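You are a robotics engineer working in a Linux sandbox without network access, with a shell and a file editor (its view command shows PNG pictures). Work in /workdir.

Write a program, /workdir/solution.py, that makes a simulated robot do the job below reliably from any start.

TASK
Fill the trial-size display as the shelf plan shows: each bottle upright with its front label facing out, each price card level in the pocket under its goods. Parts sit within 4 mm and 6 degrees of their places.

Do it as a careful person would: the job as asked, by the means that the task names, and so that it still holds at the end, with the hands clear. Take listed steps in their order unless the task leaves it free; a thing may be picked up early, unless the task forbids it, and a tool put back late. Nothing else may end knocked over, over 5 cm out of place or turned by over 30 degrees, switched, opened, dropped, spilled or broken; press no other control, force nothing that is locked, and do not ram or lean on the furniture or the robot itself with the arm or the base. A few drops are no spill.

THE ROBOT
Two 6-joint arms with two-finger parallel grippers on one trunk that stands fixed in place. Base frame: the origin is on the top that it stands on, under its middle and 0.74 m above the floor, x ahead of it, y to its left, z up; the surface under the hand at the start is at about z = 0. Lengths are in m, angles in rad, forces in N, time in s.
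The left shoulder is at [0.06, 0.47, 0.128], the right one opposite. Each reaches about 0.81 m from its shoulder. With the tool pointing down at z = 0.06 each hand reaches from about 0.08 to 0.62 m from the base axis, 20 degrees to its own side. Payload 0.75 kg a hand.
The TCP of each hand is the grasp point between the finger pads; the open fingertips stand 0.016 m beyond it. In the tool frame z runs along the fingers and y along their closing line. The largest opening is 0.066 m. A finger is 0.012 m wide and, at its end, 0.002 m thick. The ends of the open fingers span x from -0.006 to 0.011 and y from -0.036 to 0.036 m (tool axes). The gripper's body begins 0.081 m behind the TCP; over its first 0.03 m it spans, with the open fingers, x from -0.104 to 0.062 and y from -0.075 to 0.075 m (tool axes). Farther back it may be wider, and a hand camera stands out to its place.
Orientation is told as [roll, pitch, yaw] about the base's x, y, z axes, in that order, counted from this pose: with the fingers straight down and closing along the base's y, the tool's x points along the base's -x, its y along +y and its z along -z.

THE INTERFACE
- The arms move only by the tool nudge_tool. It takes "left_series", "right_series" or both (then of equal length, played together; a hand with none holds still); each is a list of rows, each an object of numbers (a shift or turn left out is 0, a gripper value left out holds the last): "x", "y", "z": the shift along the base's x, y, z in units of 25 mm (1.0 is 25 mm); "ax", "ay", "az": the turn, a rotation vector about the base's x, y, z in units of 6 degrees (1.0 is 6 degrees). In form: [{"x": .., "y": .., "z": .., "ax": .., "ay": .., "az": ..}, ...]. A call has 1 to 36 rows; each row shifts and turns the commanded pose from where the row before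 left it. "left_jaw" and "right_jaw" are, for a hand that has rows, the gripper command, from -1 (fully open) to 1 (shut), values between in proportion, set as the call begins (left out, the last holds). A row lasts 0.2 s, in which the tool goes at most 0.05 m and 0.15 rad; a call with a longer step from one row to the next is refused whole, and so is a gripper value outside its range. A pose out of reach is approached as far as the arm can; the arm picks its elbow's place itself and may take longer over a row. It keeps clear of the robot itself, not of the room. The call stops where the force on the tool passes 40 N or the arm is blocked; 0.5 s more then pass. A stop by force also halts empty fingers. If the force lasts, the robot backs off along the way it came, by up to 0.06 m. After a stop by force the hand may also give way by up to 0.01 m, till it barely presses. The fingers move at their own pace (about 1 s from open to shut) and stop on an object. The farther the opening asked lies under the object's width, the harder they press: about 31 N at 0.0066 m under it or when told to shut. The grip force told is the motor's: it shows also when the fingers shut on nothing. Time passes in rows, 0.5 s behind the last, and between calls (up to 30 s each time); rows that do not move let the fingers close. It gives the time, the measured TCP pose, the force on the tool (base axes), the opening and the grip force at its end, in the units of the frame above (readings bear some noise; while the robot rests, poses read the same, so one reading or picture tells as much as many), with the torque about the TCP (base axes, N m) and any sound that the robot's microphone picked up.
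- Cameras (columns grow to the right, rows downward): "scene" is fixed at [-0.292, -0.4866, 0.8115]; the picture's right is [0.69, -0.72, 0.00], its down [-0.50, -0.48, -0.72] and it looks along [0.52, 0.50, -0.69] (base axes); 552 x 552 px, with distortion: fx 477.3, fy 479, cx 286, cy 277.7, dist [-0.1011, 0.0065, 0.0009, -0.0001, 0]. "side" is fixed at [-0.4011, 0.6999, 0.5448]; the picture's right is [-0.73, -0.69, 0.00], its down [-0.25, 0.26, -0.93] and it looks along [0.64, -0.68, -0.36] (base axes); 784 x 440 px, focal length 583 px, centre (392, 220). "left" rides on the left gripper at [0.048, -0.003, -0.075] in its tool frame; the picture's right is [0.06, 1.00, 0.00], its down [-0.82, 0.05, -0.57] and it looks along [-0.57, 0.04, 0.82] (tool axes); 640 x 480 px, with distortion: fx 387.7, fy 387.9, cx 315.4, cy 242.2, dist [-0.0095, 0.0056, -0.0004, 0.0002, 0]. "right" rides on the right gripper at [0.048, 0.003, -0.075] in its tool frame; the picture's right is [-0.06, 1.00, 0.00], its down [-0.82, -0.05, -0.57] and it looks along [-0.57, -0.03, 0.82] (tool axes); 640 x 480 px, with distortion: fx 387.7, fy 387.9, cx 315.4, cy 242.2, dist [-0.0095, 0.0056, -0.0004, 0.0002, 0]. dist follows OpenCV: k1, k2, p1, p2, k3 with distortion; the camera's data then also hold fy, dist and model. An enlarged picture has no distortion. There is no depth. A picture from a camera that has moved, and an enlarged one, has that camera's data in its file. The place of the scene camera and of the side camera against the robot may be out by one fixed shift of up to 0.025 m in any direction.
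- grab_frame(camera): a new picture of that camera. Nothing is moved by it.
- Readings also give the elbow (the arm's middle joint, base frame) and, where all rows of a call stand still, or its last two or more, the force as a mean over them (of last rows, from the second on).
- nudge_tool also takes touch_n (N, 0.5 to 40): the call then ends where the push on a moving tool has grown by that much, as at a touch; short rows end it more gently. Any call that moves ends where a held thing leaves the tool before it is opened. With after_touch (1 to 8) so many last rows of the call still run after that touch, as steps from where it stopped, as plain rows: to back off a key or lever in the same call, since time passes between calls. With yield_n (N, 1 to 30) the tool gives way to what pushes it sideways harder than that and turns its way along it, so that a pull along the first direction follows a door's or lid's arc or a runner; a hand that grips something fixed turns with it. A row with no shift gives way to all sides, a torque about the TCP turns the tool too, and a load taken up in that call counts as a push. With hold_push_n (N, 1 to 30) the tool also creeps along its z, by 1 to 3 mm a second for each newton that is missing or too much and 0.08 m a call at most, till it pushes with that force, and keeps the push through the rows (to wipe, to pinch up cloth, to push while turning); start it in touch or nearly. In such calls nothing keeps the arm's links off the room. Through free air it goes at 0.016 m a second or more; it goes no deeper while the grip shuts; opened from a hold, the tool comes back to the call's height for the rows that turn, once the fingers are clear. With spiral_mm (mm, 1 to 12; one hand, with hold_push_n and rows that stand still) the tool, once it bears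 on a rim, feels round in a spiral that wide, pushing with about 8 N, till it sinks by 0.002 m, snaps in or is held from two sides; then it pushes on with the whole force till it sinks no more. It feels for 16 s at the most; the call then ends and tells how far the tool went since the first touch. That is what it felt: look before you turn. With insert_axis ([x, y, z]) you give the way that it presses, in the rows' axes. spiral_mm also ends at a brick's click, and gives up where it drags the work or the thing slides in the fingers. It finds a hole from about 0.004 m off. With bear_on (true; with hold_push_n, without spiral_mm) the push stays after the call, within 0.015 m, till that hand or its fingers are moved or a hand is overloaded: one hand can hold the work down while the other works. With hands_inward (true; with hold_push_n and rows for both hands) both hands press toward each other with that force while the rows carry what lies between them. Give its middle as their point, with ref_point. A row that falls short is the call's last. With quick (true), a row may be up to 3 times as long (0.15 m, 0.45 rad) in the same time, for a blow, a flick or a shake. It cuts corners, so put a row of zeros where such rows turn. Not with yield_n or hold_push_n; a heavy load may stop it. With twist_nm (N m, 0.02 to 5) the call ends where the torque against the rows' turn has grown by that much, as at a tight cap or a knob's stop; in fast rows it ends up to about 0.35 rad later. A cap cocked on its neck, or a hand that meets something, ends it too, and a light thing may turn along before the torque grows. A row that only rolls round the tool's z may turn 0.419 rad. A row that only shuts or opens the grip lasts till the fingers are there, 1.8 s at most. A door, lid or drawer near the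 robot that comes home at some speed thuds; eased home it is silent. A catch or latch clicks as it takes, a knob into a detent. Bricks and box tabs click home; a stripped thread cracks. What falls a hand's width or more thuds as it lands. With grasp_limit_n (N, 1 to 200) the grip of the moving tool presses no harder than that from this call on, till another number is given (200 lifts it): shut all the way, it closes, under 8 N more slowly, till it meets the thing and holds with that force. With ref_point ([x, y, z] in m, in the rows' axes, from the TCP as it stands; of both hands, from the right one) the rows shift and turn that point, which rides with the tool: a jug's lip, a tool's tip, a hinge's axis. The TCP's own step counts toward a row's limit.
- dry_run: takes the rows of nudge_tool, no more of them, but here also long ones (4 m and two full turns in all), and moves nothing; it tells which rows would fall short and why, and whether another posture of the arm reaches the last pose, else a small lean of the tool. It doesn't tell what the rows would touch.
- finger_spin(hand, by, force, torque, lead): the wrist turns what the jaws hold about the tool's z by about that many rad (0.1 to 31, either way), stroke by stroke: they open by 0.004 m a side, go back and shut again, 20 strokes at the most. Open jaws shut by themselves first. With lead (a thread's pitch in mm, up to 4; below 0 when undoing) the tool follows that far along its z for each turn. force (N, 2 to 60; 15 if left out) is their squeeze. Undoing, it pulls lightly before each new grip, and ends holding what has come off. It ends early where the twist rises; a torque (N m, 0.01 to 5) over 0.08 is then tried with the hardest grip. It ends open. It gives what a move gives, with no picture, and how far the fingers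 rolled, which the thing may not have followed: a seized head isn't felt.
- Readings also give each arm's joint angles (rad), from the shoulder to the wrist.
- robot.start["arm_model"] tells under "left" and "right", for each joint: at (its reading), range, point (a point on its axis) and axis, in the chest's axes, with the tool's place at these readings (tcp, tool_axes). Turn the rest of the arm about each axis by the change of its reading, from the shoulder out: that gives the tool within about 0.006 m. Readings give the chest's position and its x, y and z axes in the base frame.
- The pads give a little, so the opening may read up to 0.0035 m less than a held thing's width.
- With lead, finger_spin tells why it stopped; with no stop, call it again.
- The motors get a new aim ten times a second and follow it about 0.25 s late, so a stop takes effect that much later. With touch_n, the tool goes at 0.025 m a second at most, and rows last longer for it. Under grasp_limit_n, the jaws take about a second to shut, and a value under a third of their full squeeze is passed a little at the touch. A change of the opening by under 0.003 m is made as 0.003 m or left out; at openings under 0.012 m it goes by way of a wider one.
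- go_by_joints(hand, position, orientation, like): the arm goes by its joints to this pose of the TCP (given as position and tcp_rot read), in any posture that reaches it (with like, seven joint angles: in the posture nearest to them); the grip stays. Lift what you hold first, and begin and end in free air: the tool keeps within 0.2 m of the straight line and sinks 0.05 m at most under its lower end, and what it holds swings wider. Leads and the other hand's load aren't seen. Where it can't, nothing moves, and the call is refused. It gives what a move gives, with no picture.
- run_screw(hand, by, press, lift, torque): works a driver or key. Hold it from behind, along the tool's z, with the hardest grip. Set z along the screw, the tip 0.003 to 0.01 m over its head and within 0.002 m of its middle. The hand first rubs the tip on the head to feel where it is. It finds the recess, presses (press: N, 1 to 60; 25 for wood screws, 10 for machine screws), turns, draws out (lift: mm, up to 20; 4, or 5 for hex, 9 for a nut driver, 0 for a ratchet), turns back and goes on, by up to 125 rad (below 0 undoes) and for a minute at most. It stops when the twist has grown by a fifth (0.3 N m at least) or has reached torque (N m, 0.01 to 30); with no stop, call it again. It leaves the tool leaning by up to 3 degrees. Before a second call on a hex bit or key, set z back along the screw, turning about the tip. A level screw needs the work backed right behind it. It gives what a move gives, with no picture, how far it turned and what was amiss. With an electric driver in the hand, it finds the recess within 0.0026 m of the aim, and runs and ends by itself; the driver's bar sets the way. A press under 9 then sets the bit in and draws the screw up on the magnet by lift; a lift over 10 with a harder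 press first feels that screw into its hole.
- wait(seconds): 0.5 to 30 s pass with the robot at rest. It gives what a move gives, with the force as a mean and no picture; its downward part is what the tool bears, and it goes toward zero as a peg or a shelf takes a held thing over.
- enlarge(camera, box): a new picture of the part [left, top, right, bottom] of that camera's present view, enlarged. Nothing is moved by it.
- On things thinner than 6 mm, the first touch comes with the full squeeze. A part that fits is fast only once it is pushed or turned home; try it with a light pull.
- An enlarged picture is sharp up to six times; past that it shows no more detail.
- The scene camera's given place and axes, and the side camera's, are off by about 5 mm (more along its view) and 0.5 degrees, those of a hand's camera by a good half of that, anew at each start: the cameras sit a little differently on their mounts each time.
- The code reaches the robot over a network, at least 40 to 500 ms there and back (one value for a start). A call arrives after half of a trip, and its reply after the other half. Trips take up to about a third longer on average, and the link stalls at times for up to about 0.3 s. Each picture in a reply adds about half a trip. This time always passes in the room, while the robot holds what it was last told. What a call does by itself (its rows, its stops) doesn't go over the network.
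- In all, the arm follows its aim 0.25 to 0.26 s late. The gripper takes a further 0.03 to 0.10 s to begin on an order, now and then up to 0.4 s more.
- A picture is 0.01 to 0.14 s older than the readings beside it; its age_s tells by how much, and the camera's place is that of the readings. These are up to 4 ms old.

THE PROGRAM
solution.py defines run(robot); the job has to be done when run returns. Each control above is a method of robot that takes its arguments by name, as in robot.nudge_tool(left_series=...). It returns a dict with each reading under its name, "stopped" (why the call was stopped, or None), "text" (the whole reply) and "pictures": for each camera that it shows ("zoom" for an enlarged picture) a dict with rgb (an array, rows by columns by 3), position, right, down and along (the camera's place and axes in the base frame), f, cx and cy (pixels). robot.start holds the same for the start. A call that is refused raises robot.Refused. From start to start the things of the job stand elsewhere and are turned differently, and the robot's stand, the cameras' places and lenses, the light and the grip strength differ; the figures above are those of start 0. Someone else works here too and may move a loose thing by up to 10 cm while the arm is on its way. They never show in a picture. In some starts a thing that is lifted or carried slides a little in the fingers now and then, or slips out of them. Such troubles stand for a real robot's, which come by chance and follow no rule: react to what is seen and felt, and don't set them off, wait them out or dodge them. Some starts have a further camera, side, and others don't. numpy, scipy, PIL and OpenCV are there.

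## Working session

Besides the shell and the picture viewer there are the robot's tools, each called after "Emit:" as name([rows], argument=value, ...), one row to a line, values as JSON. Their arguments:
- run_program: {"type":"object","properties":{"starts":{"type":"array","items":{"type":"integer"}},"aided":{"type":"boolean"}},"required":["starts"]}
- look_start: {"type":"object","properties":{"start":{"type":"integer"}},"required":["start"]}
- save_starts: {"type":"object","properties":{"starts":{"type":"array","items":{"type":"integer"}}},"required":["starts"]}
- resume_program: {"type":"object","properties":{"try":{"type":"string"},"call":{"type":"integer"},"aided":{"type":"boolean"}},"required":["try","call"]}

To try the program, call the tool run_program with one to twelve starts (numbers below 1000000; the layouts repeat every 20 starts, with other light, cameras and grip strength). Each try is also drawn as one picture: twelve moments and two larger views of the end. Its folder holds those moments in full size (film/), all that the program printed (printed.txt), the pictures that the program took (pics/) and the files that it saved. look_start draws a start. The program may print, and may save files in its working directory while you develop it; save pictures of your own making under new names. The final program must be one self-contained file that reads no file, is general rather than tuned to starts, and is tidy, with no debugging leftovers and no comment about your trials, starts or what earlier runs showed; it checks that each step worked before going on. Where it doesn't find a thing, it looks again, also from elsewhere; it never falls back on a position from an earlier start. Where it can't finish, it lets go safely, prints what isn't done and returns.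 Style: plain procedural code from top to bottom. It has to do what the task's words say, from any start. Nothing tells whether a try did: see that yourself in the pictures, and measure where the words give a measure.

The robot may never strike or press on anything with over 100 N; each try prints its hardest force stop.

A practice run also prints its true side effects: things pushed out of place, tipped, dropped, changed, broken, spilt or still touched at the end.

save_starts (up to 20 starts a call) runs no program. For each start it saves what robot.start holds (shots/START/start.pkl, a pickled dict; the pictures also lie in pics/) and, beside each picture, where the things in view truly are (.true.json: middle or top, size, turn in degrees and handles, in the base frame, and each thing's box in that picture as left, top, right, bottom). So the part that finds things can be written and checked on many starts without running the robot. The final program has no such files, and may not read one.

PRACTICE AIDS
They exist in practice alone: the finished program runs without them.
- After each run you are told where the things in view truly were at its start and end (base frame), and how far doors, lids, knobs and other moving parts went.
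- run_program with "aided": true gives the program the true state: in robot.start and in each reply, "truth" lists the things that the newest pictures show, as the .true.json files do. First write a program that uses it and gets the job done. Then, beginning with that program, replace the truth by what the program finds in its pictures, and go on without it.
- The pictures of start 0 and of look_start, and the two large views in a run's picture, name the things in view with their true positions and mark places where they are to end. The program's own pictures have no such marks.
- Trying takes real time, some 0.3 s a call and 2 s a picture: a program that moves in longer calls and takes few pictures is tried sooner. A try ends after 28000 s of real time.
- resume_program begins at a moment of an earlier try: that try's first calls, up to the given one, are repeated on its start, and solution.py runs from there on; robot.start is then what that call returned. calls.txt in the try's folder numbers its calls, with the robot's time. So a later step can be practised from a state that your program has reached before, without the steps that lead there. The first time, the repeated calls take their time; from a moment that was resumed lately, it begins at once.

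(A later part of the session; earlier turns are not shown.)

```bash
cd /workdir && cat src/c_arms.py; cat dev/lg.sh; cat dev/dbg.py
```

```text
# ---------------------------------------------------------------- the arms

SHOULDERS = {'left': np.array([.06, .47, .128]), 'right': np.array([.06, -.47, .128])}
UPPER_ARM, FOREARM, HAND = np.array([.06, 0, .3]), .3, .2
JOINT_RANGES = np.array([(-2.9, 2.9), (-1.7, 1.15), (.4, 2.95), (-2.7, 2.7), (.35, 2.1), (-2.85, 2.85)])
FLANGE = np.array([[0, 0, 1.], [0, 1, 0], [-1, 0, 0]])
OPEN = .066
# A finger and its root, each by two cross-sections in mm: z, extent in x, and extent outward from the pad.
FINGER_PIECES = [[(17, (-2.5, 10.5), (-.7, 3.5)), (-50, (-15, 27.5), (-.7, 21))], [(-49, (-15, 29), (0, 32)), (-72, (-15, 31), (0, 32))]]
ROW_UNITS = np.r_[[25 * MM] * 3, [6 * DEG] * 3]
FRICTION = np.array([1.5, 11, 5, 1.5, 2, 1.5]) * 1e-3
USUAL_SAG = np.array([0, -8, -10, 0, 0, 0]) * 1e-3
LEVERS = np.array([.45, .45, .4, .2, .25, .12])
MARGIN = 22 * MM
# Where the left hand looks the top over from: x, y from the display's middle, z, azimuth and pitch.
# The right hand does the mirror image.
LOOKOUTS = [(.16, .16, .35, -.2, -.15), (.4, .4, .34, -1.75, .1)]
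INNERMOST = .16
# What is calibrated for each arm, by its likely size: the joints' offsets, the place of the arm's foot,
# and the camera's pose on the hand.
LIKELY_ERRORS = np.r_[[.04] * 6, [.015, .015, .002], [.5 * MM] * 3, [.3 * DEG] * 3]


def elbow_and_wrist(name, q):
    upper = about(2, q[..., 0]) @ about(1, q[..., 1])
    fore = upper @ about(1, q[..., 2] - np.pi / 2)
    elbow = SHOULDERS[name] + upper @ UPPER_ARM
    return elbow, elbow + FOREARM * fore[..., 0], fore


def tool_for(name, q):
    _, wrist, fore = elbow_and_wrist(name, q)
    axes = fore @ about(0, q[..., 3]) @ about(1, q[..., 4]) @ about(0, q[..., 5]) @ FLANGE
    return pose(wrist + HAND * axes[..., 2], axes)


def joints_for(name, T):
    x, y, z = np.moveaxis(T[..., :3, 3] - HAND * T[..., :3, 2] - SHOULDERS[name], -1, 0)
    upper, bend, span = length(UPPER_ARM), np.arctan2(UPPER_ARM[0], UPPER_ARM[2]), np.sqrt(x * x + y * y + z * z)
    waist = np.arctan2(y, x)
    shoulder = np.arctan2(np.hypot(x, y), z) - bend - np.arccos(np.clip((upper ** 2 + span ** 2 - FOREARM ** 2) / (2 * upper * span), -1, 1))
    elbow = np.pi + bend - np.arccos(np.clip((upper ** 2 + FOREARM ** 2 - span ** 2) / (2 * upper * FOREARM), -1, 1))
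    M = about(1, np.pi / 2 - shoulder - elbow) @ about(2, -waist) @ T[..., :3, :3] @ FLANGE.T
    return np.stack([waist, shoulder, elbow, np.arctan2(M[..., 1, 0], -M[..., 2, 0]),
                     np.arccos(np.clip(M[..., 0, 0], -1, 1)), np.arctan2(M[..., 0, 1], M[..., 0, 2])], -1)


def true_tool(arm, q, errors=None):
    errors = arm.errors if errors is None else errors
    return arm.fix @ pose(errors[..., 6:9]) @ tool_for(arm.name, q + errors[..., :6])


def true_camera(arm, q, errors=None):
    errors = arm.errors if errors is None else errors
    return true_tool(arm, q, errors) @ nudged(arm.mount, errors[..., 9:])


def readings_for(arm, T):
    """The joint readings at which the tool truly has the pose T."""
    return joints_for(arm.name, inverse(arm.fix @ pose(arm.errors[6:9])) @ T) - arm.errors[:6]


def read_tool(reply, name):
    return pose(reply[name + '_position'], Rotation.from_euler('xyz', reply[name + '_tcp_rot']).as_matrix() @ FINGERS_DOWN)


def make_arm(start, name):
    T, gap = read_tool(start, name), start[name + '_finger_gap']
    q = joints_for(name, T)
    aim = tool_for(name, q + USUAL_SAG)
    if length(start[name + '_tcp_rot']) < .04:
        aim[:3, :3] = FINGERS_DOWN
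    return Record(name=name, side=1 if name == 'left' else -1, q=q, aim=aim, gap=gap, sag=USUAL_SAG, held=None,
                  mount=inverse(T) @ make_view(start['pictures'][name]).T, errors=np.zeros(len(LIKELY_ERRORS)), fix=pose(), sightings=[])


def take_bearings(arm, view):
    """Correct the arm's model, until it travels on, so that its camera is where this view was found to be."""
    arm.fix = view.T @ inverse(true_camera(arm, view.q)) @ arm.fix


def calibrate(arm):
    """Fit the arm's errors to all the camera poses that were measured against the display so far."""
    readings, seen, covariances = map(np.array, zip(*arm.sightings))
    arm.fix = pose()
    trials = np.vstack([0 * LIKELY_ERRORS, np.diag(LIKELY_ERRORS) / 100])
    weights = np.linalg.inv(covariances + spread(1, 1, .25, .25))
    for _ in range(4):
        told = true_camera(arm, np.repeat(readings, len(trials), 0), np.tile(arm.errors + trials, (len(seen), 1)))
        misses = offset(np.repeat(seen, len(trials), 0), told).reshape(len(seen), -1, 6)
        J, miss = (misses[:, :1] - misses[:, 1:]) * 100, misses[:, 0]
        pulls = J @ weights / (1 + np.einsum('ki,kij,kj->k', miss, weights, miss) / 40)[:, None, None]
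        H = np.einsum('kai,kbi->ab', pulls, J) + np.eye(len(LIKELY_ERRORS))
        arm.errors = arm.errors + LIKELY_ERRORS * np.linalg.solve(H, np.einsum('kai,ki->a', pulls, miss) - arm.errors / LIKELY_ERRORS)


#!/bin/sh
# lg.sh run from to [width]
awk -v a=$2 -v b=$3 '$1>=a && $1<=b' /workdir/runs/$1/log.txt | grep -v "${SKIP:-settle\|  find\|fingers}" | sed 's/ sd \[[^]]*\]//; s/cleaner //; s/  */ /g; s/\[ /[/g; s/truetilt/tt/; s/ (the readings.*//; s/; the commanded.*//' | cut -c1-${4:-215}


# ======== development hooks
import pickle, sys, time, traceback
LOG = []
DBG = Record(truth={}, n=0, t0=time.process_time(), time=0, out=open('log.txt', 'w'), tag='')
np.set_printoptions(linewidth=200, suppress=True, precision=1)
U6 = np.array([1e3] * 3 + [57.3] * 3)
def note(*a): print('%.0f' % DBG.time, *a, file=DBG.out, flush=True)
_print = print
def print(*a, **k):
    _print(*a, **k)
    if not k: note('PRINT', *a)
class Spy:
    def __init__(s, robot): s.robot, s.start = robot, robot.start; s.keep(robot.start)
    def keep(s, r):
        DBG.last = r; DBG.time = r.get('time', DBG.time); DBG.calls = getattr(DBG, 'calls', -1) + 1
        if r.get('pictures'): DBG.now = r.get('truth') or []
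        for k in r:
            if 'sound' in k or 'heard' in k: note('SOUND', k, r[k])
        if r.get('stopped') or any('reach' in k for k in r): note('STOP call', DBG.calls, r.get('stopped'), [(k, r[k]) for k in r if 'reach' in k or 'force' in k])
    def __getattr__(s, name):
        def call(**k):
            r = getattr(s.robot, name)(**k); s.keep(r); return r
        return call
_take = take
def take(world, name, middle=None, radius=0):
    v = _take(world, name, middle, radius); DBG.n += 1; v.n = DBG.n; v.truth = DBG.now; DBG.world = world
    cv2.imwrite('im%03d.jpg' % DBG.n, v.rgb[..., ::-1], [1, 93, cv2.IMWRITE_JPEG_SAMPLING_FACTOR, 0x111111])
    LOG.append(dict(n=DBG.n, name=name, T=v.T, focal=v.focal, centre=v.centre, balls=v.balls, covariance=v.covariance, q=getattr(v, 'q', None), time=DBG.time,
                    free=np.packbits(v.free), truth=DBG.now, tag=DBG.tag, display=world.display.T, call=DBG.calls, view=v,
                    arms={a.name: dict(q=a.q, gap=a.gap, errors=a.errors, mount=a.mount, held=a.held and a.held.name) for a in world.arms},
                    parts=[(p.sort, p.kind, p.T) for p in world.parts], fixtures=[f.T for f in world.fixtures]))
    flush(9)
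    return v
def flush(keep):
    for d in LOG[:max(len(LOG) - keep, 0)]:
        if 'view' in d: v = d.pop('view'); d.update(T1=v.T, cov1=v.covariance)
_settle = settle
def settle(world, arm, T, *a):
    c = DBG.calls; m0 = offset(true_tool(arm, arm.q), T) * U6; _settle(world, arm, T, *a)
    note('      settle', DBG.calls - c, m0, offset(true_tool(arm, arm.q), T) * U6, DBG.last.get(arm.name + '_contact_force'))
_set_fingers = set_fingers
def set_fingers(world, arm, gap):
    _set_fingers(world, arm, gap); note('      fingers %.1f -> %.1f' % (gap * 1e3, arm.gap * 1e3), DBG.last[arm.name + '_gripper_force'])
_choose = choose
def choose(world):
    t = time.process_time(); c = _choose(world)
    if c and hasattr(c, 'start'): note('SHOVE call', DBG.calls, c.part.name, c.arm.name, c.cost, middle_of(c.part) * 1e3, c.start[:3, 3] * 1e3, c.end[:3, 3] * 1e3)
    elif c:
        G = c.target @ c.grasp
        note('CARRY call', DBG.calls, c.part.name, c.arm.name, 'cost %.1f thick %.0f' % (c.cost, c.hold.thickness * 1e3), c.part.T[:3, 3] * 1e3, '->', c.target[:3, 3] * 1e3, 'az %.0f pitch %.0f' % (heading(G) / DEG, np.arctan2(-G[2, 0], -G[2, 2]) / DEG), 'cpu %.1f' % (time.process_time() - t))
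    else: note('NO CARRY')
    return c
_find_part = find_bottle
def find_bottle(world, part, views, near=None):
    t = time.process_time(); f = _find_part(world, part, views, near)
    note('  find', part.name, near is not None, describe(world, part, f, views), 'cpu %.1f' % (time.process_time() - t)); return f
def tell(what, world, part, f, views, expected):
    if not hasattr(f, 'T'): return note(what, 'nothing')
    note(what, getattr(part, 'name', 'slot'), describe(world, part, f, views), 'moved', offset(f.T, expected) * U6, 'sd', np.sqrt(np.diag(f.covariance)) * U6, ' '.join('%s%d/%d' % (v.name[:2], b, a) for v, (a, b) in zip(views, f.support)))
_refit = refit
def refit(world, part, views, *a):
    f = _refit(world, part, views, *a); DBG.fits = getattr(DBG, 'fits', []) + [(f, views)] if DBG.tag else []
    if sys._getframe(1).f_code.co_name == 'check': DBG.cs.append('%s %.2f/%.1f' % (part.kind[:2], f.score, miss(part, f)))
    if getattr(DBG, 'all', 0): tell('   inspect', world, part, f, views, part.T)
    return f
_locate = locate
def locate(world, part, views):
    f = _locate(world, part, views); tell('   locate', world, part, f, views, part.T); return f
_measure_held = measure_held
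def measure_held(world, carry):
    DBG.fits = []; T = carry.part.T; DBG.tag = carry.part.name + ' held'
    try: _measure_held(world, carry)
    finally:
        DBG.tag = ''
        if DBG.fits: f, views = max(DBG.fits, key=lambda e: e[0].score); tell('   held%d' % len(DBG.fits), world, carry.part, f, views, T); note('      to go', offset(f.T, carry.target) * U6)
def describe(world, part, f, views):
    if not hasattr(f, 'T'): return 'nothing'
    s = 'im%d-%d score %.2f q %.2f col %.2f front %.1f at %s %.0f tilt %.0f' % (views[0].n, views[-1].n, f.score, quality(f), colour_score(f, f.views, box_set(solids(world, part))), f.front, f.T[:3, 3] * 1e3, heading(f.T) / DEG, np.arccos(min(f.T[2, 2], 1)) / DEG)
    if not hasattr(DBG, 'y0'):
        ys = [t['centre'][1] - dy for d in LOG[:12] for t in d['truth'] for k, dy in (('disinfectant price', .138), ('bathroom cleaner price', .046), ('floor cleaner price', -.046), ('toilet cleaner price', -.138)) if k in t['name']]
        if ys: DBG.y0 = np.median(ys)
    ts = [t for v in views for t in v.truth if getattr(part, 'kind', 'trial') in t['name'] and part.sort in t['name']]
    if ts and hasattr(DBG, 'y0'):
        F = world.display.T @ pose((-.3534, -DBG.y0, -.001)); mid = (inverse(F) @ f.T @ pose(part.model.middle[0]))
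        t = min(ts, key=lambda t: length(mid[:3, 3] - t['centre']))
        s += ' | err %s yaw %.0f truetilt %d' % ((mid[:3, 3] - t['centre']) * 1e3, (heading(mid) / DEG - t['yaw'] - 90 + 180) % 360 - 180, t['tilt'])
    return s
_survey = survey
def survey(world):
    vs = _survey(world); note('survey', [(v.name, bool(v.sure)) for v in vs], world.display.T[:2, 3] * 1e3, '%.1f' % (heading(world.display.T) / DEG), [a.errors[:9] * 1e3 for a in world.arms]); return vs
def final(world):
    ts = {(t['name'], tuple(t['centre'])): t for n in world.cameras for t in take(world, n).truth if 'trial' in t['name']}.values()
    for p in world.places:
        t = min([t for t in ts if p.kind in t['name'] and p.sort in t['name']], key=lambda t: abs(t['centre'][0] - (.2808, .3973, .3293)[p.row]), default=None)
        y = (inverse(world.display.T) @ p.T)[1, 3]
        note('FINAL', p.kind, p.row, 'tries', p.tries, 'miss %.2f' % (miss(p.part, p) if p.part else 99), t and (np.array(t['centre'])[:2] - [(.2808, .3973, .3293)[p.row], y + DBG.y0]) * 1e3, t and (t['centre'][2], t['yaw'] + 90, t['tilt']))
def attempt(step, *a):
    try: step(*a)
    except Exception as e:
        print('%s: %s' % (step.__name__, str(e)[:110]))
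        if not isinstance(e, Trouble): traceback.print_exc(file=sys.stdout)
        return False
    return True
_check = check
def check(world, parts, views, tolerance):
    DBG.cs = []; _check(world, parts, views, tolerance); note('  watch', ' '.join(DBG.cs))
_inspect = inspect
def inspect(world):
    note('INSPECT'); DBG.all = True
    try: _inspect(world)
    finally: DBG.all = False
_find_again = find_again
def find_again(world, part, views):
    note('  AGAIN', part.name); a, DBG.all = getattr(DBG, 'all', 0), False
    try: _find_again(world, part, views)
    finally: DBG.all = a
_run = run
def run(robot):
    try: _run(Spy(robot))
    except Exception: traceback.print_exc(file=sys.stdout)
    try: final(DBG.world)
    except Exception: traceback.print_exc(file=sys.stdout)
    flush(0); pickle.dump(LOG, open('log.pkl', 'wb')); print('mem', __import__('resource').getrusage(0).ru_maxrss // 1024, 'cpu %.0f' % (time.process_time() - DBG.t0), 'pics', DBG.n, 'calls', DBG.calls, 'time', DBG.time)
```

```bash
cd /workdir && cat src/f_looking.py; sed -n 70,112p runs/028_start182/log.txt | cut -c1-230
```

```text
# ---------------------------------------------------------------- looking

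LOCKED_ON = .42


def make_camera(picture, arm):
    view = make_view(picture)
    bend = picture['dist'][0] if picture.get('dist') is not None else 0
    return Record(T=view.T, focal=view.focal, centre=view.centre, free=view.free, bend=bend, arm=arm, sure=bool(arm),
                  covariance=spread(2, 2, .4, .4) if arm else spread(25, 25, 1, 1))


def blank_view(world, name):
    """What this camera has in view, without a picture."""
    camera = world.cameras[name]
    arm = camera.arm
    view = Record(name=name, T=true_camera(arm, arm.q) if arm else camera.T, focal=camera.focal, centre=camera.centre,
                  free=camera.free.copy(), balls=robot_balls([each for each in world.arms if each is not arm]))
    if arm:
        mask_fingers(view, arm)
    return view


def take(world, name, middle=None, radius=0):
    """A new picture from this camera, enlarged to the ball round middle if that is given."""
    camera = world.cameras[name]
    size, arm, share = np.array(camera.free.shape[::-1]), camera.arm, 1
    if arm:
        take_readings(world, world.robot.wait(seconds=.5))
    blank = blank_view(world, name)
    if middle is not None:
        local = (middle - blank.T[:3, 3]) @ blank.T[:3, :3]
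        flat = local[:2] / max(local[2], .01)
        share = max(2 * radius * camera.focal[0] / max(local[2], .01) / size.min(), 1 / 6)
    if share < .8:
        centre = flat * max(1 + camera.bend * flat @ flat, .8) * camera.focal + camera.centre
        corner = np.clip(centre - share * size / 2, 0, size - share * size)
        reply = world.robot.enlarge(camera=name, box=[int(edge) for edge in np.r_[corner, corner + share * size]])
    else:
        reply = world.robot.grab_frame(camera=name)
    view = make_view(reply['pictures']['zoom' if share < .8 else name])
    if arm:
        view.q = arm.q
        mask_fingers(view, arm)
    view.name, view.T, view.balls, view.covariance = name, blank.T, blank.balls, camera.covariance
    return view


def vantage(world, arm, targets):
    """A tool pose from which this arm's camera has a good view of these points (rows of point and normal)."""
    points, normals, count = targets[:, :3], targets[:, 3:6], 4000
    eyes = rng.uniform((-.08, -.2, .13), (.55, .6, .42), (count, 3)) * [1, arm.side, 1]
    rays = points.mean(0) - eyes
    axes = pointing(np.arctan2(rays[:, 1], rays[:, 0]) + rng.normal(0, .08, count),
                    np.arccos(-unit(rays)[:, 2]) - rng.uniform(18, 45, count) * DEG)
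    q = readings_for(arm, pose(eyes - axes @ arm.mount[:3, 3], axes))
    q = q[(play(q) > .08) & (length(rays) > .17)]
    q = q[clearance(world, arm, q) > MARGIN + 12 * MM]
    other = other_arm(world, arm)
    q = q[room_around(arm_balls(arm, q, arm.gap), box_set([]), arm_balls(other, other.q, other.gap)) > 55 * MM]
    if not len(q):
        raise Trouble('the %s arm has nowhere to look from' % arm.name)
    cameras = true_camera(arm, q)
    rays = cameras[:, None, :3, 3] - points
    worth = np.clip((unit(rays) * normals).sum(-1), 0, .8) / np.sqrt(length(rays) + .1)
    view, boxes, best = blank_view(world, arm.name), box_set(solids(world)), (-1, 0)
    for k in np.argsort(-worth.sum(1))[:200]:
        view.T = cameras[k]
        lifted = points + 7 * MM * unit(rays[k])
        best = max(best, (worth[k] @ in_sight(view, lifted, boxes) / (1 + .1 * length((q[k] - arm.q) * LEVERS)), k))
    return true_tool(arm, q[best[1]])


def turn_camera_to(world, arm, targets):
    travel(world, arm, vantage(world, arm, targets))


def parking(arm):
    return pose((.14, arm.side * .5, .33), pointing(-1.1 * arm.side, .15))


def park(world, arm):
    if length(offset(true_tool(arm, arm.q), parking(arm))[:3]) > .04:
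        travel(world, arm, parking(arm))


def park_both(world):
    for arm in sorted(world.arms, key=lambda arm: true_tool(arm, arm.q)[0, 3]):
        attempt(park, world, arm)


def learn(world, view):
    """Take a camera pose that was measured against the display into the calibration."""
    camera = world.cameras[view.name]
    if camera.arm:
        camera.arm.sightings.append((view.q, view.T, view.covariance))
        calibrate(camera.arm)
    else:
        camera.T, camera.covariance, camera.sure = view.T, view.covariance + spread(.5, .5, .05, .05), True


def usable_cameras(world):
    return [name for name, camera in world.cameras.items() if camera.sure]


def retry_cameras(world):
    """Give the fixed cameras whose pose is not yet known another try at the display."""
    for name, camera in world.cameras.items():
        if not camera.sure:
            view = take(world, name, world.display.T[:3, 3], .25)
            if search_camera(view, world.display, solids(world)) > LOCKED_ON:
                learn(world, view)


def find_display(display, views):
    """Find the display roughly, by its colours; a finding counts if two cameras lock on to its edges there."""
    seeds = standing(np.arange(.15, .6, .02), np.arange(-.4, .4, .02), np.arange(-30, 31, 6) * DEG)
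    by_colour = colour_judge(display.model.spots, views)
    for T, _ in search(lambda poses, _: by_colour(poses, True), seeds, 20, .06, spread(12, 0, 0, 3)):
        if sum(search_camera(Record(**vars(view)), Record(model=display.model, T=T), []) > LOCKED_ON for view in views) > 1:
            display.T = T
            break


def survey(world):
    """Look the top over from above with every camera, find the display, and calibrate on it."""
    display = world.display
    for arm in world.arms:
        travel(world, arm, parking(arm))
    views = [take(world, name, np.array([.3, 0, .05]), .5) for name in world.cameras]
    find_display(display, views)
    for arm in world.arms:
        for x, y, z, azimuth, pitch in LOOKOUTS:
            y = max(y + arm.side * display.T[1, 3], INNERMOST)
            attempt(travel, world, arm, pose((x, arm.side * y, z), pointing(arm.side * azimuth, pitch)))
            views.append(take(world, arm.name))
        park(world, arm)
        own = [view for view in views if view.name == arm.name]
        find_mount(arm, own)
        for view in own:
            view.T = true_camera(arm, view.q)
    find_display(display, views)
    guesses, weights = [], []
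    for view in views:
        told = view.T
        view.sure = search_camera(view, display, []) > LOCKED_ON
        guesses.append(offset(told @ inverse(view.T) @ display.T, display.T))
        weights.append([1, 1, 1, 1, 1, 1 if world.cameras[view.name].arm else 30 / (1 + view.covariance[5, 5] / (.5 * DEG) ** 2)])
    for view, guess in zip(views, guesses):
        view.sure &= length((guess - np.median(guesses, 0))[:2]) < .07
    sure = [view.sure for view in views]
    if sum(sure) < 3:
        raise Trouble('the display is not to be found')
    rough = display.T
    display.T = nudged(rough, np.average(np.array(guesses)[sure], 0, np.array(weights)[sure]) * [1, 1, 0, 0, 0, 1])
    for view in compress(views, sure):
        view.T = display.T @ inverse(rough) @ view.T
        learn(world, view)
        view.covariance = view.covariance + spread(.5, .5, .05, .05)
    retry_cameras(world)
    views = [view for view in views if world.cameras[view.name].sure]
    for view in views:
        if not view.sure:
            camera = world.cameras[view.name]
            view.T, view.covariance = (true_camera(camera.arm, view.q), 4 * camera.covariance) if camera.arm else (camera.T, camera.covariance)
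    return views
448    locate toilet cleaner card im40-40 score 0.83 q 0.78 col 0.00 front 1.0 at [ 209.6 -112.7    3. ] -2 tilt 1 | err [ 0.2 -0.3 -1.5] yaw 0 truetilt 2 moved [-0.8  0.   0.   0.  -0.3 -0.5] sd [1.6 3.  2.  2.  1.7 0.6] ri47/50
450       fingers 17.0 -> 17.5 0.1
454       settle 2 [ 1.3 11.1 29.1  0.6  0.2  0.5] [-0.2 -0.9 -0.4  0.1  0.   0.1] [1.4, 2.1, -1.7]
457       settle 1 [-0.2 -0.9 21.6  0.1  0.   0.1] [ 0.1  0.   0.3  0.2 -0.  -0.1] [0.0, 2.0, 0.4]
463       settle 3 [ 0.1  0.   3.3  0.2 -0.  -0.1] [-0.2  0.5  0.   0.1  0.1 -0.1] [-0.1, 0.2, -2.1]
464       fingers 0.0 -> 0.0 25.6
474       settle 0 [ 0.4 -0.  -0.8 -0.4  0.3 -0.3] [ 0.4 -0.  -0.8 -0.4  0.3 -0.3] [-3.4, -10.9, -3.3]
485    held1 toilet cleaner card im41-42 score 0.78 q 0.71 col 0.51 front 1.0 at [290.2 -19.5  61.1] -3 tilt 0 | err [-0.4  0.3  0.6] yaw -0 truetilt 1 moved [-1.4  3.  -0.2  0.1  0.  -0.1] sd [0.6 0.5 0.5 0.4 0.5 0.6] ri12/18 le2
485       to go [-1.1  3.3 49.8 -0.2  0.2 -0.4]
497       settle 6 [-0.4  3.7 14.8 -0.2  0.2 -0.4] [ 0.2  0.7 -0.5  0.3 -0.1  0.1] [4.2, 10.2, 2.0]
500    held1 toilet cleaner card im43-44 score 0.90 q 0.82 col 0.55 front 1.0 at [290.8 -22.2  45.5] -2 tilt 0 | err [-0.6  0.5 -0. ] yaw 0 truetilt 1 moved [-0.2 -0.1 -0.3 -0.1  0.5 -0.1] sd [0.5 0.5 0.5 0.4 0.4 0.6] ri11/18 le26
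500       to go [-0.4  0.6 34.2  0.2  0.3  0. ]
505    held1 toilet cleaner card im45-46 score 0.87 q 0.79 col 0.52 front 1.0 at [291.5 -22.5  33.8] -2 tilt 0 | err [-0.1  0.2  0.3] yaw 0 truetilt 1 moved [-0.3  0.1  0.   0.1 -0.   0. ] sd [0.5 0.5 0.5 0.4 0.4 0.6] ri12/18 le25
505       to go [ 0.3  0.3 22.5  0.3 -0.1  0.1]
512       fingers 17.0 -> 17.0 0.0
519       fingers 66.0 -> 65.8 0.1
521    locate toilet cleaner card im47-48 score 0.86 q 0.79 col 0.52 front 1.0 at [290.7 -23.   11.5] -2 tilt 1 | err [-0.5 -0.2  0. ] yaw 0 truetilt 1 moved [-0.6 -0.2  0.2 -0.2  0.8  0.1] sd [0.5 0.4 0.5 0.4 0.5 0.5] ri40/52 le2
530 STOP call 214 None [('left_contact_force', [1.9, 1.0, 2.9]), ('left_gripper_force', 0.0), ('left hand out of reach, approached as far as the arm can', 'row 25 (row 25: joint 5 at its end (1 is at the shoulder); short by 0.004 
530 PRINT park: the left arm stopped: out of reach
540   watch fl 0.90/0.3 fl 0.79/0.1 to 0.67/0.8 to 0.69/0.2 ba 0.72/0.1 ba 0.62/0.1 di 0.76/0.5 di 0.77/0.1
540 CARRY call 220 bathroom cleaner card right cost 2.4 thick 1 [217.1  71.3   3.4] -> [ 287.7 -112.7   11.3] az 88 pitch 7 cpu 0.0
542       fingers 66.0 -> 65.8 0.1
557       settle 3 [-10.2   3.  -18.   -1.3   0.2  -0.1] [ 0.2  0.9 -1.   0.1  0.1  0.2] [4.8, 15.5, 1.0]
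559    locate bathroom cleaner card im52-53 score 0.68 q 0.52 col 0.00 front 1.0 at [217.2  70.4   4.3] -2 tilt 1 | err [ 0.4 -0.6 -0.2] yaw 0 truetilt 2 moved [ 0.1 -0.9  0.9 -0.5 -0.5  0.2] sd [0.6 2.  1.4 1.3 0.6 0.3] ri43/46 l
562       fingers 17.0 -> 17.0 0.1
568       settle 3 [ 0.2 -1.9 28.9  0.6  0.4  0.2] [ 0.5  0.2  1.2  0.2 -0.  -0. ] [1.2, 5.2, 0.4]
573       settle 2 [ 0.5  0.2 23.2  0.2 -0.  -0. ] [-0.9  0.3 -1.1 -0.2  0.  -0. ] [0.7, 2.1, 0.7]
585       settle 6 [-0.9  0.3  1.9 -0.2  0.  -0. ] [ 0.4  0.4  1.6 -0.  -0.1 -0. ] [1.0, 1.8, 1.1]
586       fingers 0.0 -> 0.0 26.8
598       settle 0 [ 0.5  0.2  1.9  0.2  0.1 -0.1] [ 0.5  0.2  1.9  0.2  0.1 -0.1] [1.3, 0.7, 0.5]
610    held1 bathroom cleaner card im54-55 score 0.80 q 0.73 col 0.51 front 1.0 at [ 286.5 -109.7   60.1] -3 tilt 2 | err [-0.5  0.2  0.6] yaw -0 truetilt 2 moved [-1.2  2.4 -2.6  1.4 -0.  -0.1] sd [0.6 0.5 0.5 0.4 0.5 0.6] ri9/18
610       to go [-1.2  3.  48.8  1.7  0.1 -0.3]
614       settle 2 [-0.6  1.6 13.9  1.7  0.1 -0.3] [0.3 0.  0.2 0.1 0.2 0.1] [3.0, 4.9, 0.8]
616    held1 bathroom cleaner card im56-57 score 0.87 q 0.79 col 0.55 front 1.0 at [ 287.  -113.4   46.3] -2 tilt 0 | err [-0.9  0.3 -0.2] yaw 0 truetilt 1 moved [-0.4 -0.6 -0.1 -0.1  0.  -0. ] sd [0.5 0.5 0.6 0.4 0.5 0.6] ri9/18 
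616       to go [-0.7 -0.7 35.  -0.   0.2  0. ]
622    held1 bathroom cleaner card im58-59 score 0.85 q 0.77 col 0.54 front 1.0 at [ 287.8 -113.2   35. ] -2 tilt 0 | err [-0.3  0.4  0.5] yaw -0 truetilt 1 moved [ 0.1 -0.1  0.   0.  -0.2 -0. ] sd [0.5 0.5 0.6 0.5 0.5 0.6] ri10/1
622       to go [ 0.1 -0.5 23.7  0.1 -0.3 -0.2]
629       fingers 17.0 -> 17.0 0.1
636       fingers 66.0 -> 66.0 0.1
638    locate bathroom cleaner card im60-61 score 0.77 q 0.72 col 0.55 front 1.0 at [ 287.7 -113.3   11.3] -3 tilt 1 | err [ 0.3 -0.4 -0.2] yaw -0 truetilt 0 moved [ 0.  -0.6  0.  -0.3 -0.9 -0.3] sd [0.5 0.5 0.5 0.5 0.5 0.5] ri41/
638 PRINT park: the left arm cannot get there
649   watch fl 0.86/0.6 fl 0.83/0.2 to 0.84/0.5 to 0.74/0.2 ba 0.83/0.2 ba 0.66/0.2 di 0.83/0.2 di 0.57/0.6
649 CARRY call 281 floor cleaner bottle left cost 0.7 thick 24 [407.1 287.9   0.1] -> [414.1 152.5  71.2] az -32 pitch 7 cpu 0.0
```

```bash
cd /workdir && cat src/h_job.py
```

```text
# ---------------------------------------------------------------- choosing moves

EASY, MOST_TRIES = 5, 12
# Where a card's foot is aimed, try by try, in mm from the middle of its pocket.
CARD_AIMS = [(-.5, -.3), (-.5, -.3), (-.5, -1.1), (-.5, .5), (-1.3, -.3), (.5, -.3), (-.5, -.3)]


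def hover(tool):
    """The pose from which the hand goes down to this one, and to which it backs off."""
    return raised(tool, 30 * MM) @ pose(-25 * MM * UP)


def tool_costs(world, arm, part, hold, tools):
    """How awkward it is for the arm to have its fingers round the part at each of these tool poses; inf where it cannot."""
    q, hovering, lifted = [readings_for(arm, poses) for poses in (tools, hover(tools), raised(tools, part.model.lift))]
    spare = np.min([play(q), play(hovering), play(lifted)], 0)
    possible = (spare > 0) & (abs(tools[:, 2, 1]) < .15) & (tools[:, 2, 2] < .05)
    costs = np.full(len(tools), np.inf)
    if possible.any():
        balls = arm_balls(arm, q[possible], hold.opening)
        balls[:, 10:, 3] += 6 * MM
        balls[:, :4, 3] -= 4 * MM
        room = room_around(np.hstack([balls, arm_balls(arm, hovering[possible], OPEN)]), obstacles(world, part), ROBOT_BALLS)
        pitch = np.arctan2(-tools[possible, 2, 0], -tools[possible, 2, 2])
        costs[possible] = np.where(room > 3 * MM, .008 / room, np.inf) + .12 / (spare[possible] + .06) + ((pitch - .05) / .45) ** 2
    return costs


def grasp_costs(world, part, hold, T):
    """For each arm, the cost of each of this hold's grasps on the part in the pose T."""
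    return [tool_costs(world, arm, part, hold, T @ hold.grasps) for arm in world.arms]


def distrust(part, arm, hold):
    """What each of this hold's grasps costs more because ones like it have failed on the part."""
    gaps = [length(offset(hold.grasps, failed.grasp) / np.repeat([.02, 20 * DEG], 3)) for failed in part.failures if failed.arm is arm]
    return 3 * np.exp(-np.square(gaps)).sum(0)


def best_carry(world, part, hold, starts, target):
    """The best way to carry the part to target, given the costs of grasping it where it starts."""
    carries = []
    for arm, costs in zip(world.arms, starts):
        costs, usable = costs + distrust(part, arm, hold), np.isfinite(costs)
        if usable.any():
            costs[usable] += tool_costs(world, arm, part, hold, target @ hold.grasps[usable])
        carries.append(Record(cost=costs.min(), arm=arm, part=part, hold=hold, grasp=hold.grasps[costs.argmin()], target=target))
    return cheapest(carries)


def cheapest(carries):
    return min(carries, key=lambda carry: carry.cost, default=Record(cost=np.inf))


def free_spots(world, part):
    """Poses, in random order, in which the bottle could stand on the top with room round it."""
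    spots = standing(np.arange(.09, .56, .015), np.arange(*world.span, .015), [0])
    spots = spots[room_around(moved_balls(spots, balls_at([(0, 0, 66)], 0)), obstacles(world, part), ROBOT_BALLS) > 65 * MM]
    spots = spots[np.argsort(rng.random(len(spots)) * (.02 + abs(spots[:, 1, 3])) ** 2)]
    return spots @ pose(axes=about(2, rng.integers(24, size=len(spots)) * 15 * DEG))


def plan(world, part, place, away_from=None):
    """The next carry that brings the part to the place: straight there, or to a spot where it is taken anew.

    With away_from, the part is only put aside, clear of these points.
    """
    best, usual = cheapest([]), part.model.hold
    for hold in part.model.holds_lying if is_lying(part.T) else [usual]:
        starts = grasp_costs(world, part, hold, part.T)
        if away_from is None:
            best = cheapest([best, best_carry(world, part, hold, starts, place.T)])
        if best.cost > EASY and not is_card(part) and np.isfinite(starts).any():
            spots = free_spots(world, part)
            if away_from is not None:
                spots = spots[length(spots[:, None, :3, 3] - away_from).min(1) > .17]
            for spot in np.vstack([spots[:90], spots[90::len(spots) // 30 + 1]]):
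                carry = best_carry(world, part, hold, starts, spot)
                if carry.cost < best.cost:
                    onward = best_carry(world, part, usual, grasp_costs(world, part, usual, spot), place.T).cost
                    carry.cost += 2 + min(onward, 40 + 50 * abs(spot[1, 3]))
                    best = cheapest([best, carry])
    best.place, best.steps = place, [pick, deliver]
    return best


def plan_shove(world, part, place, arm, count=15000):
    """The stroke of the shut fingers that slides and turns a fallen bottle so that the hand gets most room at its cap."""
    spots = np.c_[middle_of(part)[:2] + rng.uniform(-.11, .11, (count, 2)), np.full(count, 26 * MM)]
    ways = unit((apply(part.T, np.outer(rng.uniform(.01, .11, count), UP)) - spots) * [1, 1, 0])
    starts = pose(spots, pointing(rng.uniform(0, 2 * np.pi, count), rng.uniform(0, .7, count)))
    levers = np.cross(spots - middle_of(part), ways) * UP
    steps = .05 * np.c_[ways * .04 ** 2, levers] / (.04 ** 2 + levers[:, 2:] ** 2)

    def room(tools, but=None):
        q = readings_for(arm, tools)
        return np.where(play(q) > .05, room_around(arm_balls(arm, q, 0), obstacles(world, but), ROBOT_BALLS), -1)

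    possible, middle = room(pose(.02 * ways) @ starts) < 0, pose(part.model.middle[0])
    for share in (0, .5, 1):
        moved = nudged(part.T @ middle, share * steps) @ inverse(middle)
        possible &= (room(raised(starts, share * .05)) > 3 * MM) & (room(pose(share * .065 * ways) @ starts, part) > 3 * MM)
        possible &= room_around(moved_balls(raised(moved, .015), part.model.balls), obstacles(world, part), ROBOT_BALLS) > -2 * MM
    if not possible.any():
        return cheapest([])
    starts, ways, grasps = starts[possible], ways[possible], part.model.holds_lying[0].grasps
    grasps = grasps[np.argsort(abs((part.T @ grasps)[:, 2, 1]) + (part.T @ grasps)[:, 2, 2] / 4)[:12]]
    rooms = room_around(moved_balls(moved[possible, None] @ grasps, HAND_BALLS), obstacles(world, part), ROBOT_BALLS).mean(1)
    best = rooms.argmax()
    return Record(steps=[shove], cost=-rooms[best], arm=arm, part=part, place=place, grasp=inverse(part.T) @ starts[best],
                  start=starts[best], end=pose(.065 * ways[best]) @ starts[best])


def suited(world, place):
    """The parts that could go to this place, the nearest first."""
    taken = [other.part for other in world.places if other is not place]
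    parts = [part for part in world.parts if (part.sort, part.kind) == (place.sort, place.kind) and not among(part, taken)]
    return sorted(parts, key=lambda part: length(part.T[:3, 3] - place.T[:3, 3]))


def open_places(world):
    """Enter which part stands at which place; gives the places that still need work."""
    for place in world.places:
        place.part = None
        place.part = next((part for part in suited(world, place) if miss(part, place) < 5), None)
    return [place for place in world.places if not (place.part and miss(place.part, place) < min(.6 + .04 * place.tries, .8))]


def make_room(world, cramped):
    """Carries that take standing bottles away from these parts and places: into the back row if they belong there."""
    points = np.array([point for part, place in cramped for point in [middle_of(part)] + is_card(part) * [place.T[:3, 3]]])
    for part in sorted(loose_bottles(world), key=lambda part: length(part.T[:3, 3] - points).min()):
        back, front = [place for place in world.places if (place.sort, place.kind) == (part.sort, part.kind)]
        if length(part.T[:3, 3] - points).min() < .16 and is_upright(part.T):
            yield plan(world, part, front, points) if back.part else plan(world, part, back)


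def offers(world, places):
    """Moves, best first. What needs most room goes first: fallen bottles, cards, the back row, the front row."""
    cramped = [(part, place) for place in places for part in suited(world, place) if is_card(part) or not is_upright(part.T)]
    if cramped:
        carries = [plan(world, part, place) for part, place in sorted(cramped, key=lambda pair: is_card(pair[0]))]
        yield from (carry for carry in carries if carry.cost < 2 * EASY)
        yield from make_room(world, cramped)
        yield from carries
        for part, place in cramped:
            if not is_card(part) and place.tries < MOST_TRIES / 2:
                yield cheapest([plan_shove(world, part, place, arm) for arm in world.arms])
    for place in sorted(places, key=lambda place: (place.row, place.part is None, place.tries)):
        yield cheapest([plan(world, part, place) for part in ([place.part] if place.part else suited(world, place))])


def choose(world):
    places = [place for place in open_places(world) if place.tries < MOST_TRIES]
    return next((move for move in offers(world, places) if np.isfinite(move.cost) and move.place.tries < MOST_TRIES), None)


# ---------------------------------------------------------------- carrying

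def measure(world, part, arm):
    """Find the part, which is at rest, from where the arm's hand is now."""
    found = locate(world, part, pictures_of(world, part, arm))
    if found.score < CONVINCING:
        raise Trouble('the %s is not to be seen where it was' % part.name)
    part.T = found.T
    take_bearings(arm, found.views[0])


def gripping(arm):
    return bool(arm.held) and abs(arm.gap - arm.hold.thickness) < 5 * MM


def measure_held(world, carry):
    """Find how the part sits in the fingers, and where it is."""
    arm, part = carry.arm, carry.part
    if not gripping(arm):
        raise Trouble('the %s is not in the fingers' % part.name)
    views = pictures_of(world, part, arm)
    take_bearings(arm, views[0])
    tool = true_tool(arm, arm.q)
    axes = np.kron(np.eye(2), tool[:3, :3])
    play_in_hand = np.diag(np.square([3 * MM, .7 * MM, 3 * MM, .7 * DEG, 5 * DEG, .7 * DEG])) if is_card(part) else spread(4, 4, 4, 5)
    expected, covariance = tool @ inverse(carry.grasp), axes @ play_in_hand @ axes.T + views[0].covariance
    found = refit(world, part, views, tool @ arm.grip, expected, covariance)
    if found.score < PLAIN or is_lying(carry.origin):
        swings = tool @ pose(carry.hold.pads, about(1, np.arange(-94.5, 95, 4.5) * DEG)) @ pose(-carry.hold.pads) @ inverse(carry.grasp)
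        found = best_of([found] + [refit(world, part, views, T, T, covariance) for T in swings])
    if found.score < CONVINCING:
        raise Trouble('the %s is not to be seen in the fingers' % part.name)
    take_bearings(arm, found.views[0])
    part.T, arm.grip = found.T, inverse(true_tool(arm, arm.q)) @ found.T


def pick(world, carry):
    arm, part, planned = carry.arm, carry.part, carry.part.T
    park(world, other_arm(world, arm))
    set_fingers(world, arm, OPEN)
    travel(world, arm, hover(planned @ carry.grasp))
    settle(world, arm, hover(planned @ carry.grasp), 3 * MM)
    measure(world, part, arm)
    tool, step = part.T @ carry.grasp, offset(part.T, planned)
    if length(step[:3]) > 12 * MM or length(step[3:]) > 12 * DEG:
        raise Trouble('the %s is not where it was' % part.name)
    set_fingers(world, arm, carry.hold.opening)
    settle(world, arm, raised(tool, 25 * MM), 2 * MM)
    settle(world, arm, raised(tool, 3 * MM), 2 * MM)
    settle(world, arm, tool)
    set_fingers(world, arm, 0)
    arm.held, arm.hold, arm.grip, carry.origin = part, carry.hold, inverse(carry.grasp), part.T
    if not gripping(arm):
        raise Trouble('the fingers did not close on the %s' % part.name)
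    if is_lying(part.T):
        glide(world, arm, raised(tool, 150 * MM))
        measure_held(world, carry)
    else:
        glide(world, arm, raised(tool, part.model.lift))


def line_up(world, carry, goal):
    """Correct the held part's pose until the cameras see it at goal."""
    for _ in range(4):
        settle(world, carry.arm, goal @ inverse(carry.arm.grip), .6 * MM)
        measure_held(world, carry)
        step = offset(carry.part.T, goal)
        if length(step[:2]) < MM and length(step[3:]) < 1.5 * DEG:
            break


def can_put(world, carry, target):
    """Whether the arm has the reach and the room to set the part down at target, as it sits in the fingers."""
    tool = target @ inverse(carry.arm.grip)
    return is_card(carry.part) or np.isfinite(tool_costs(world, carry.arm, carry.part, carry.hold, tool[None])[0])


def put(world, carry, target):
    """Set the held part down: a card is first dipped into its slot, to see that it does not catch on the rim."""
    arm, part, model, helper = carry.arm, carry.part, carry.part.model, other_arm(world, carry.arm)
    exact = is_card(part) or target[2, 3] > .02
    park(world, helper)
    travel(world, arm, raised(target, model.lift) @ inverse(arm.grip))
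    settle(world, arm, raised(target, model.lift) @ inverse(arm.grip), 3 * MM)
    if exact or part.failures:
        attempt(turn_camera_to, world, helper, surface_of(Record(T=raised(target, model.poise), model=model)))
    grip = arm.grip
    measure_held(world, carry)
    if length(offset(arm.grip, grip)[3:]) > 8 * DEG and not can_put(world, carry, target):
        raise Trouble('the %s has swung in the fingers' % part.name)
    for count, (x, y) in enumerate(CARD_AIMS):
        aim = target @ pose(np.array([x, y, 0]) * MM) if is_card(part) else target
        if exact:
            line_up(world, carry, raised(aim, model.poise))
        else:
            settle(world, arm, raised(aim, model.poise) @ inverse(arm.grip))
        glide(world, arm, raised(aim, model.dip) @ inverse(arm.grip), .1)
        measure_held(world, carry)
        step = offset(part.T, raised(target, max(model.dip, 0)))
        allowed = (2.5 if is_card(part) else 1.5 + .2 * count if exact else 8) * MM
        if length(step[:2]) < allowed and step[2] < 2.5 * MM and length(step[3:]) < 3.5 * DEG:
            break
        glide(world, arm, raised(true_tool(arm, arm.q), model.poise - model.dip))
    else:
        raise Trouble('the %s does not go where it should' % part.name)
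    if is_card(part):
        glide(world, arm, raised(aim, 8 * MM) @ inverse(arm.grip), .1)
        glide(world, arm, raised(aim, -2 * MM) @ inverse(arm.grip), .1)
    part.T = target if is_card(part) else pose(np.r_[part.T[:2, 3], target[2, 3]], about(2, heading(part.T)))
    let_go(world, arm)
    measure(world, part, arm)


def let_go(world, arm):
    arm.held = None
    set_fingers(world, arm, arm.hold.opening)
    tool = true_tool(arm, arm.q)
    glide(world, arm, raised(tool, 25 * MM))
    glide(world, arm, hover(tool))
    set_fingers(world, arm, OPEN)


def refuge(world, carry):
    """Where on the top the held bottle can best be stood as it is gripped."""
    part = carry.part
    spots = np.vstack([free_spots(world, part)[:800] for _ in range(4)])
    costs = tool_costs(world, carry.arm, part, carry.hold, spots @ inverse(carry.arm.grip)) + 5 * length(spots[:, :3, 3] - part.T[:3, 3])
    if not np.isfinite(costs).any():
        raise Trouble('there is nowhere to stand the %s' % part.name)
    return spots[costs.argmin()]


def deliver(world, carry):
    """Put the held part at its target, or aside if it sits in the fingers in a way that does not allow that."""
    put(world, carry, carry.target if can_put(world, carry, carry.target) else refuge(world, carry))


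def put_back(world, carry):
    put(world, carry, carry.origin if is_card(carry.part) else refuge(world, carry))


def rise(world, arm):
    glide(world, arm, raised(true_tool(arm, arm.q), arm.held.model.lift))


def lower(world, arm):
    """Bring the held part straight down onto whatever is under it."""
    heights = -np.arange(0, .5, .002)
    room = room_around(moved_balls(raised(arm.held.T, heights), arm.held.model.balls), box_set(solids(world, arm.held)), ROBOT_BALLS)
    glide(world, arm, raised(true_tool(arm, arm.q), heights[np.argmax(room < 0)]), .15)


def recover(world, carry):
    """After a mishap, get the hand empty and clear, and find out where the part is."""
    arm, part = carry.arm, carry.part
    part.failures.append(carry)
    print('Recovering from a mishap with the %s.' % part.name)
    for step in (deliver, deliver, put_back, put_back):
        if gripping(arm):
            attempt(rise, world, arm)
            attempt(step, world, carry)
    if gripping(arm):
        attempt(lower, world, arm)
    if arm.held:
        attempt(let_go, world, arm)
    find_again(world, part, all_pictures(world))


def shove(world, stroke):
    arm, part = stroke.arm, stroke.part
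    park(world, other_arm(world, arm))
    set_fingers(world, arm, 0)
    travel(world, arm, raised(stroke.start, .05))
    settle(world, arm, raised(stroke.start, .05), 2 * MM)
    measure(world, part, arm)
    settle(world, arm, stroke.start, 2 * MM)
    glide(world, arm, stroke.end, .12)
    glide(world, arm, raised(stroke.end, .05))
    park(world, arm)
    set_fingers(world, arm, OPEN)
    find_again(world, part, all_pictures(world))


def fill(world):
    while move := choose(world):
        move.place.tries += 1
        if not all(attempt(step, world, move) for step in move.steps):
            attempt(recover, world, move)
        open_places(world)
        attempt(watch, world)


def prepare(world):
    find_things(world, survey(world))


def run(robot):
    start = robot.start
    world = Record(robot=robot, arms=[make_arm(start, name) for name in SHOULDERS], parts=[], places=[],
                   display=Record(model=display_model(), T=pose()), fixtures=[], no_go=[UNKNOWN])
    arms = {arm.name: arm for arm in world.arms}
    world.cameras = {name: make_camera(picture, arms.get(name)) for name, picture in start['pictures'].items()}
    if attempt(prepare, world):
        for _ in range(4):
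            attempt(fill, world)
            attempt(inspect, world)
            if not open_places(world):
                break
    park_both(world)
    if not world.places:
        print('Not done: nothing was put into the display.')
    for place in open_places(world):
        print('Not done: the %s %s %s.' % (place.kind, place.sort, ('in its pocket', 'in the back row', 'in the front row')[place.row]))
```

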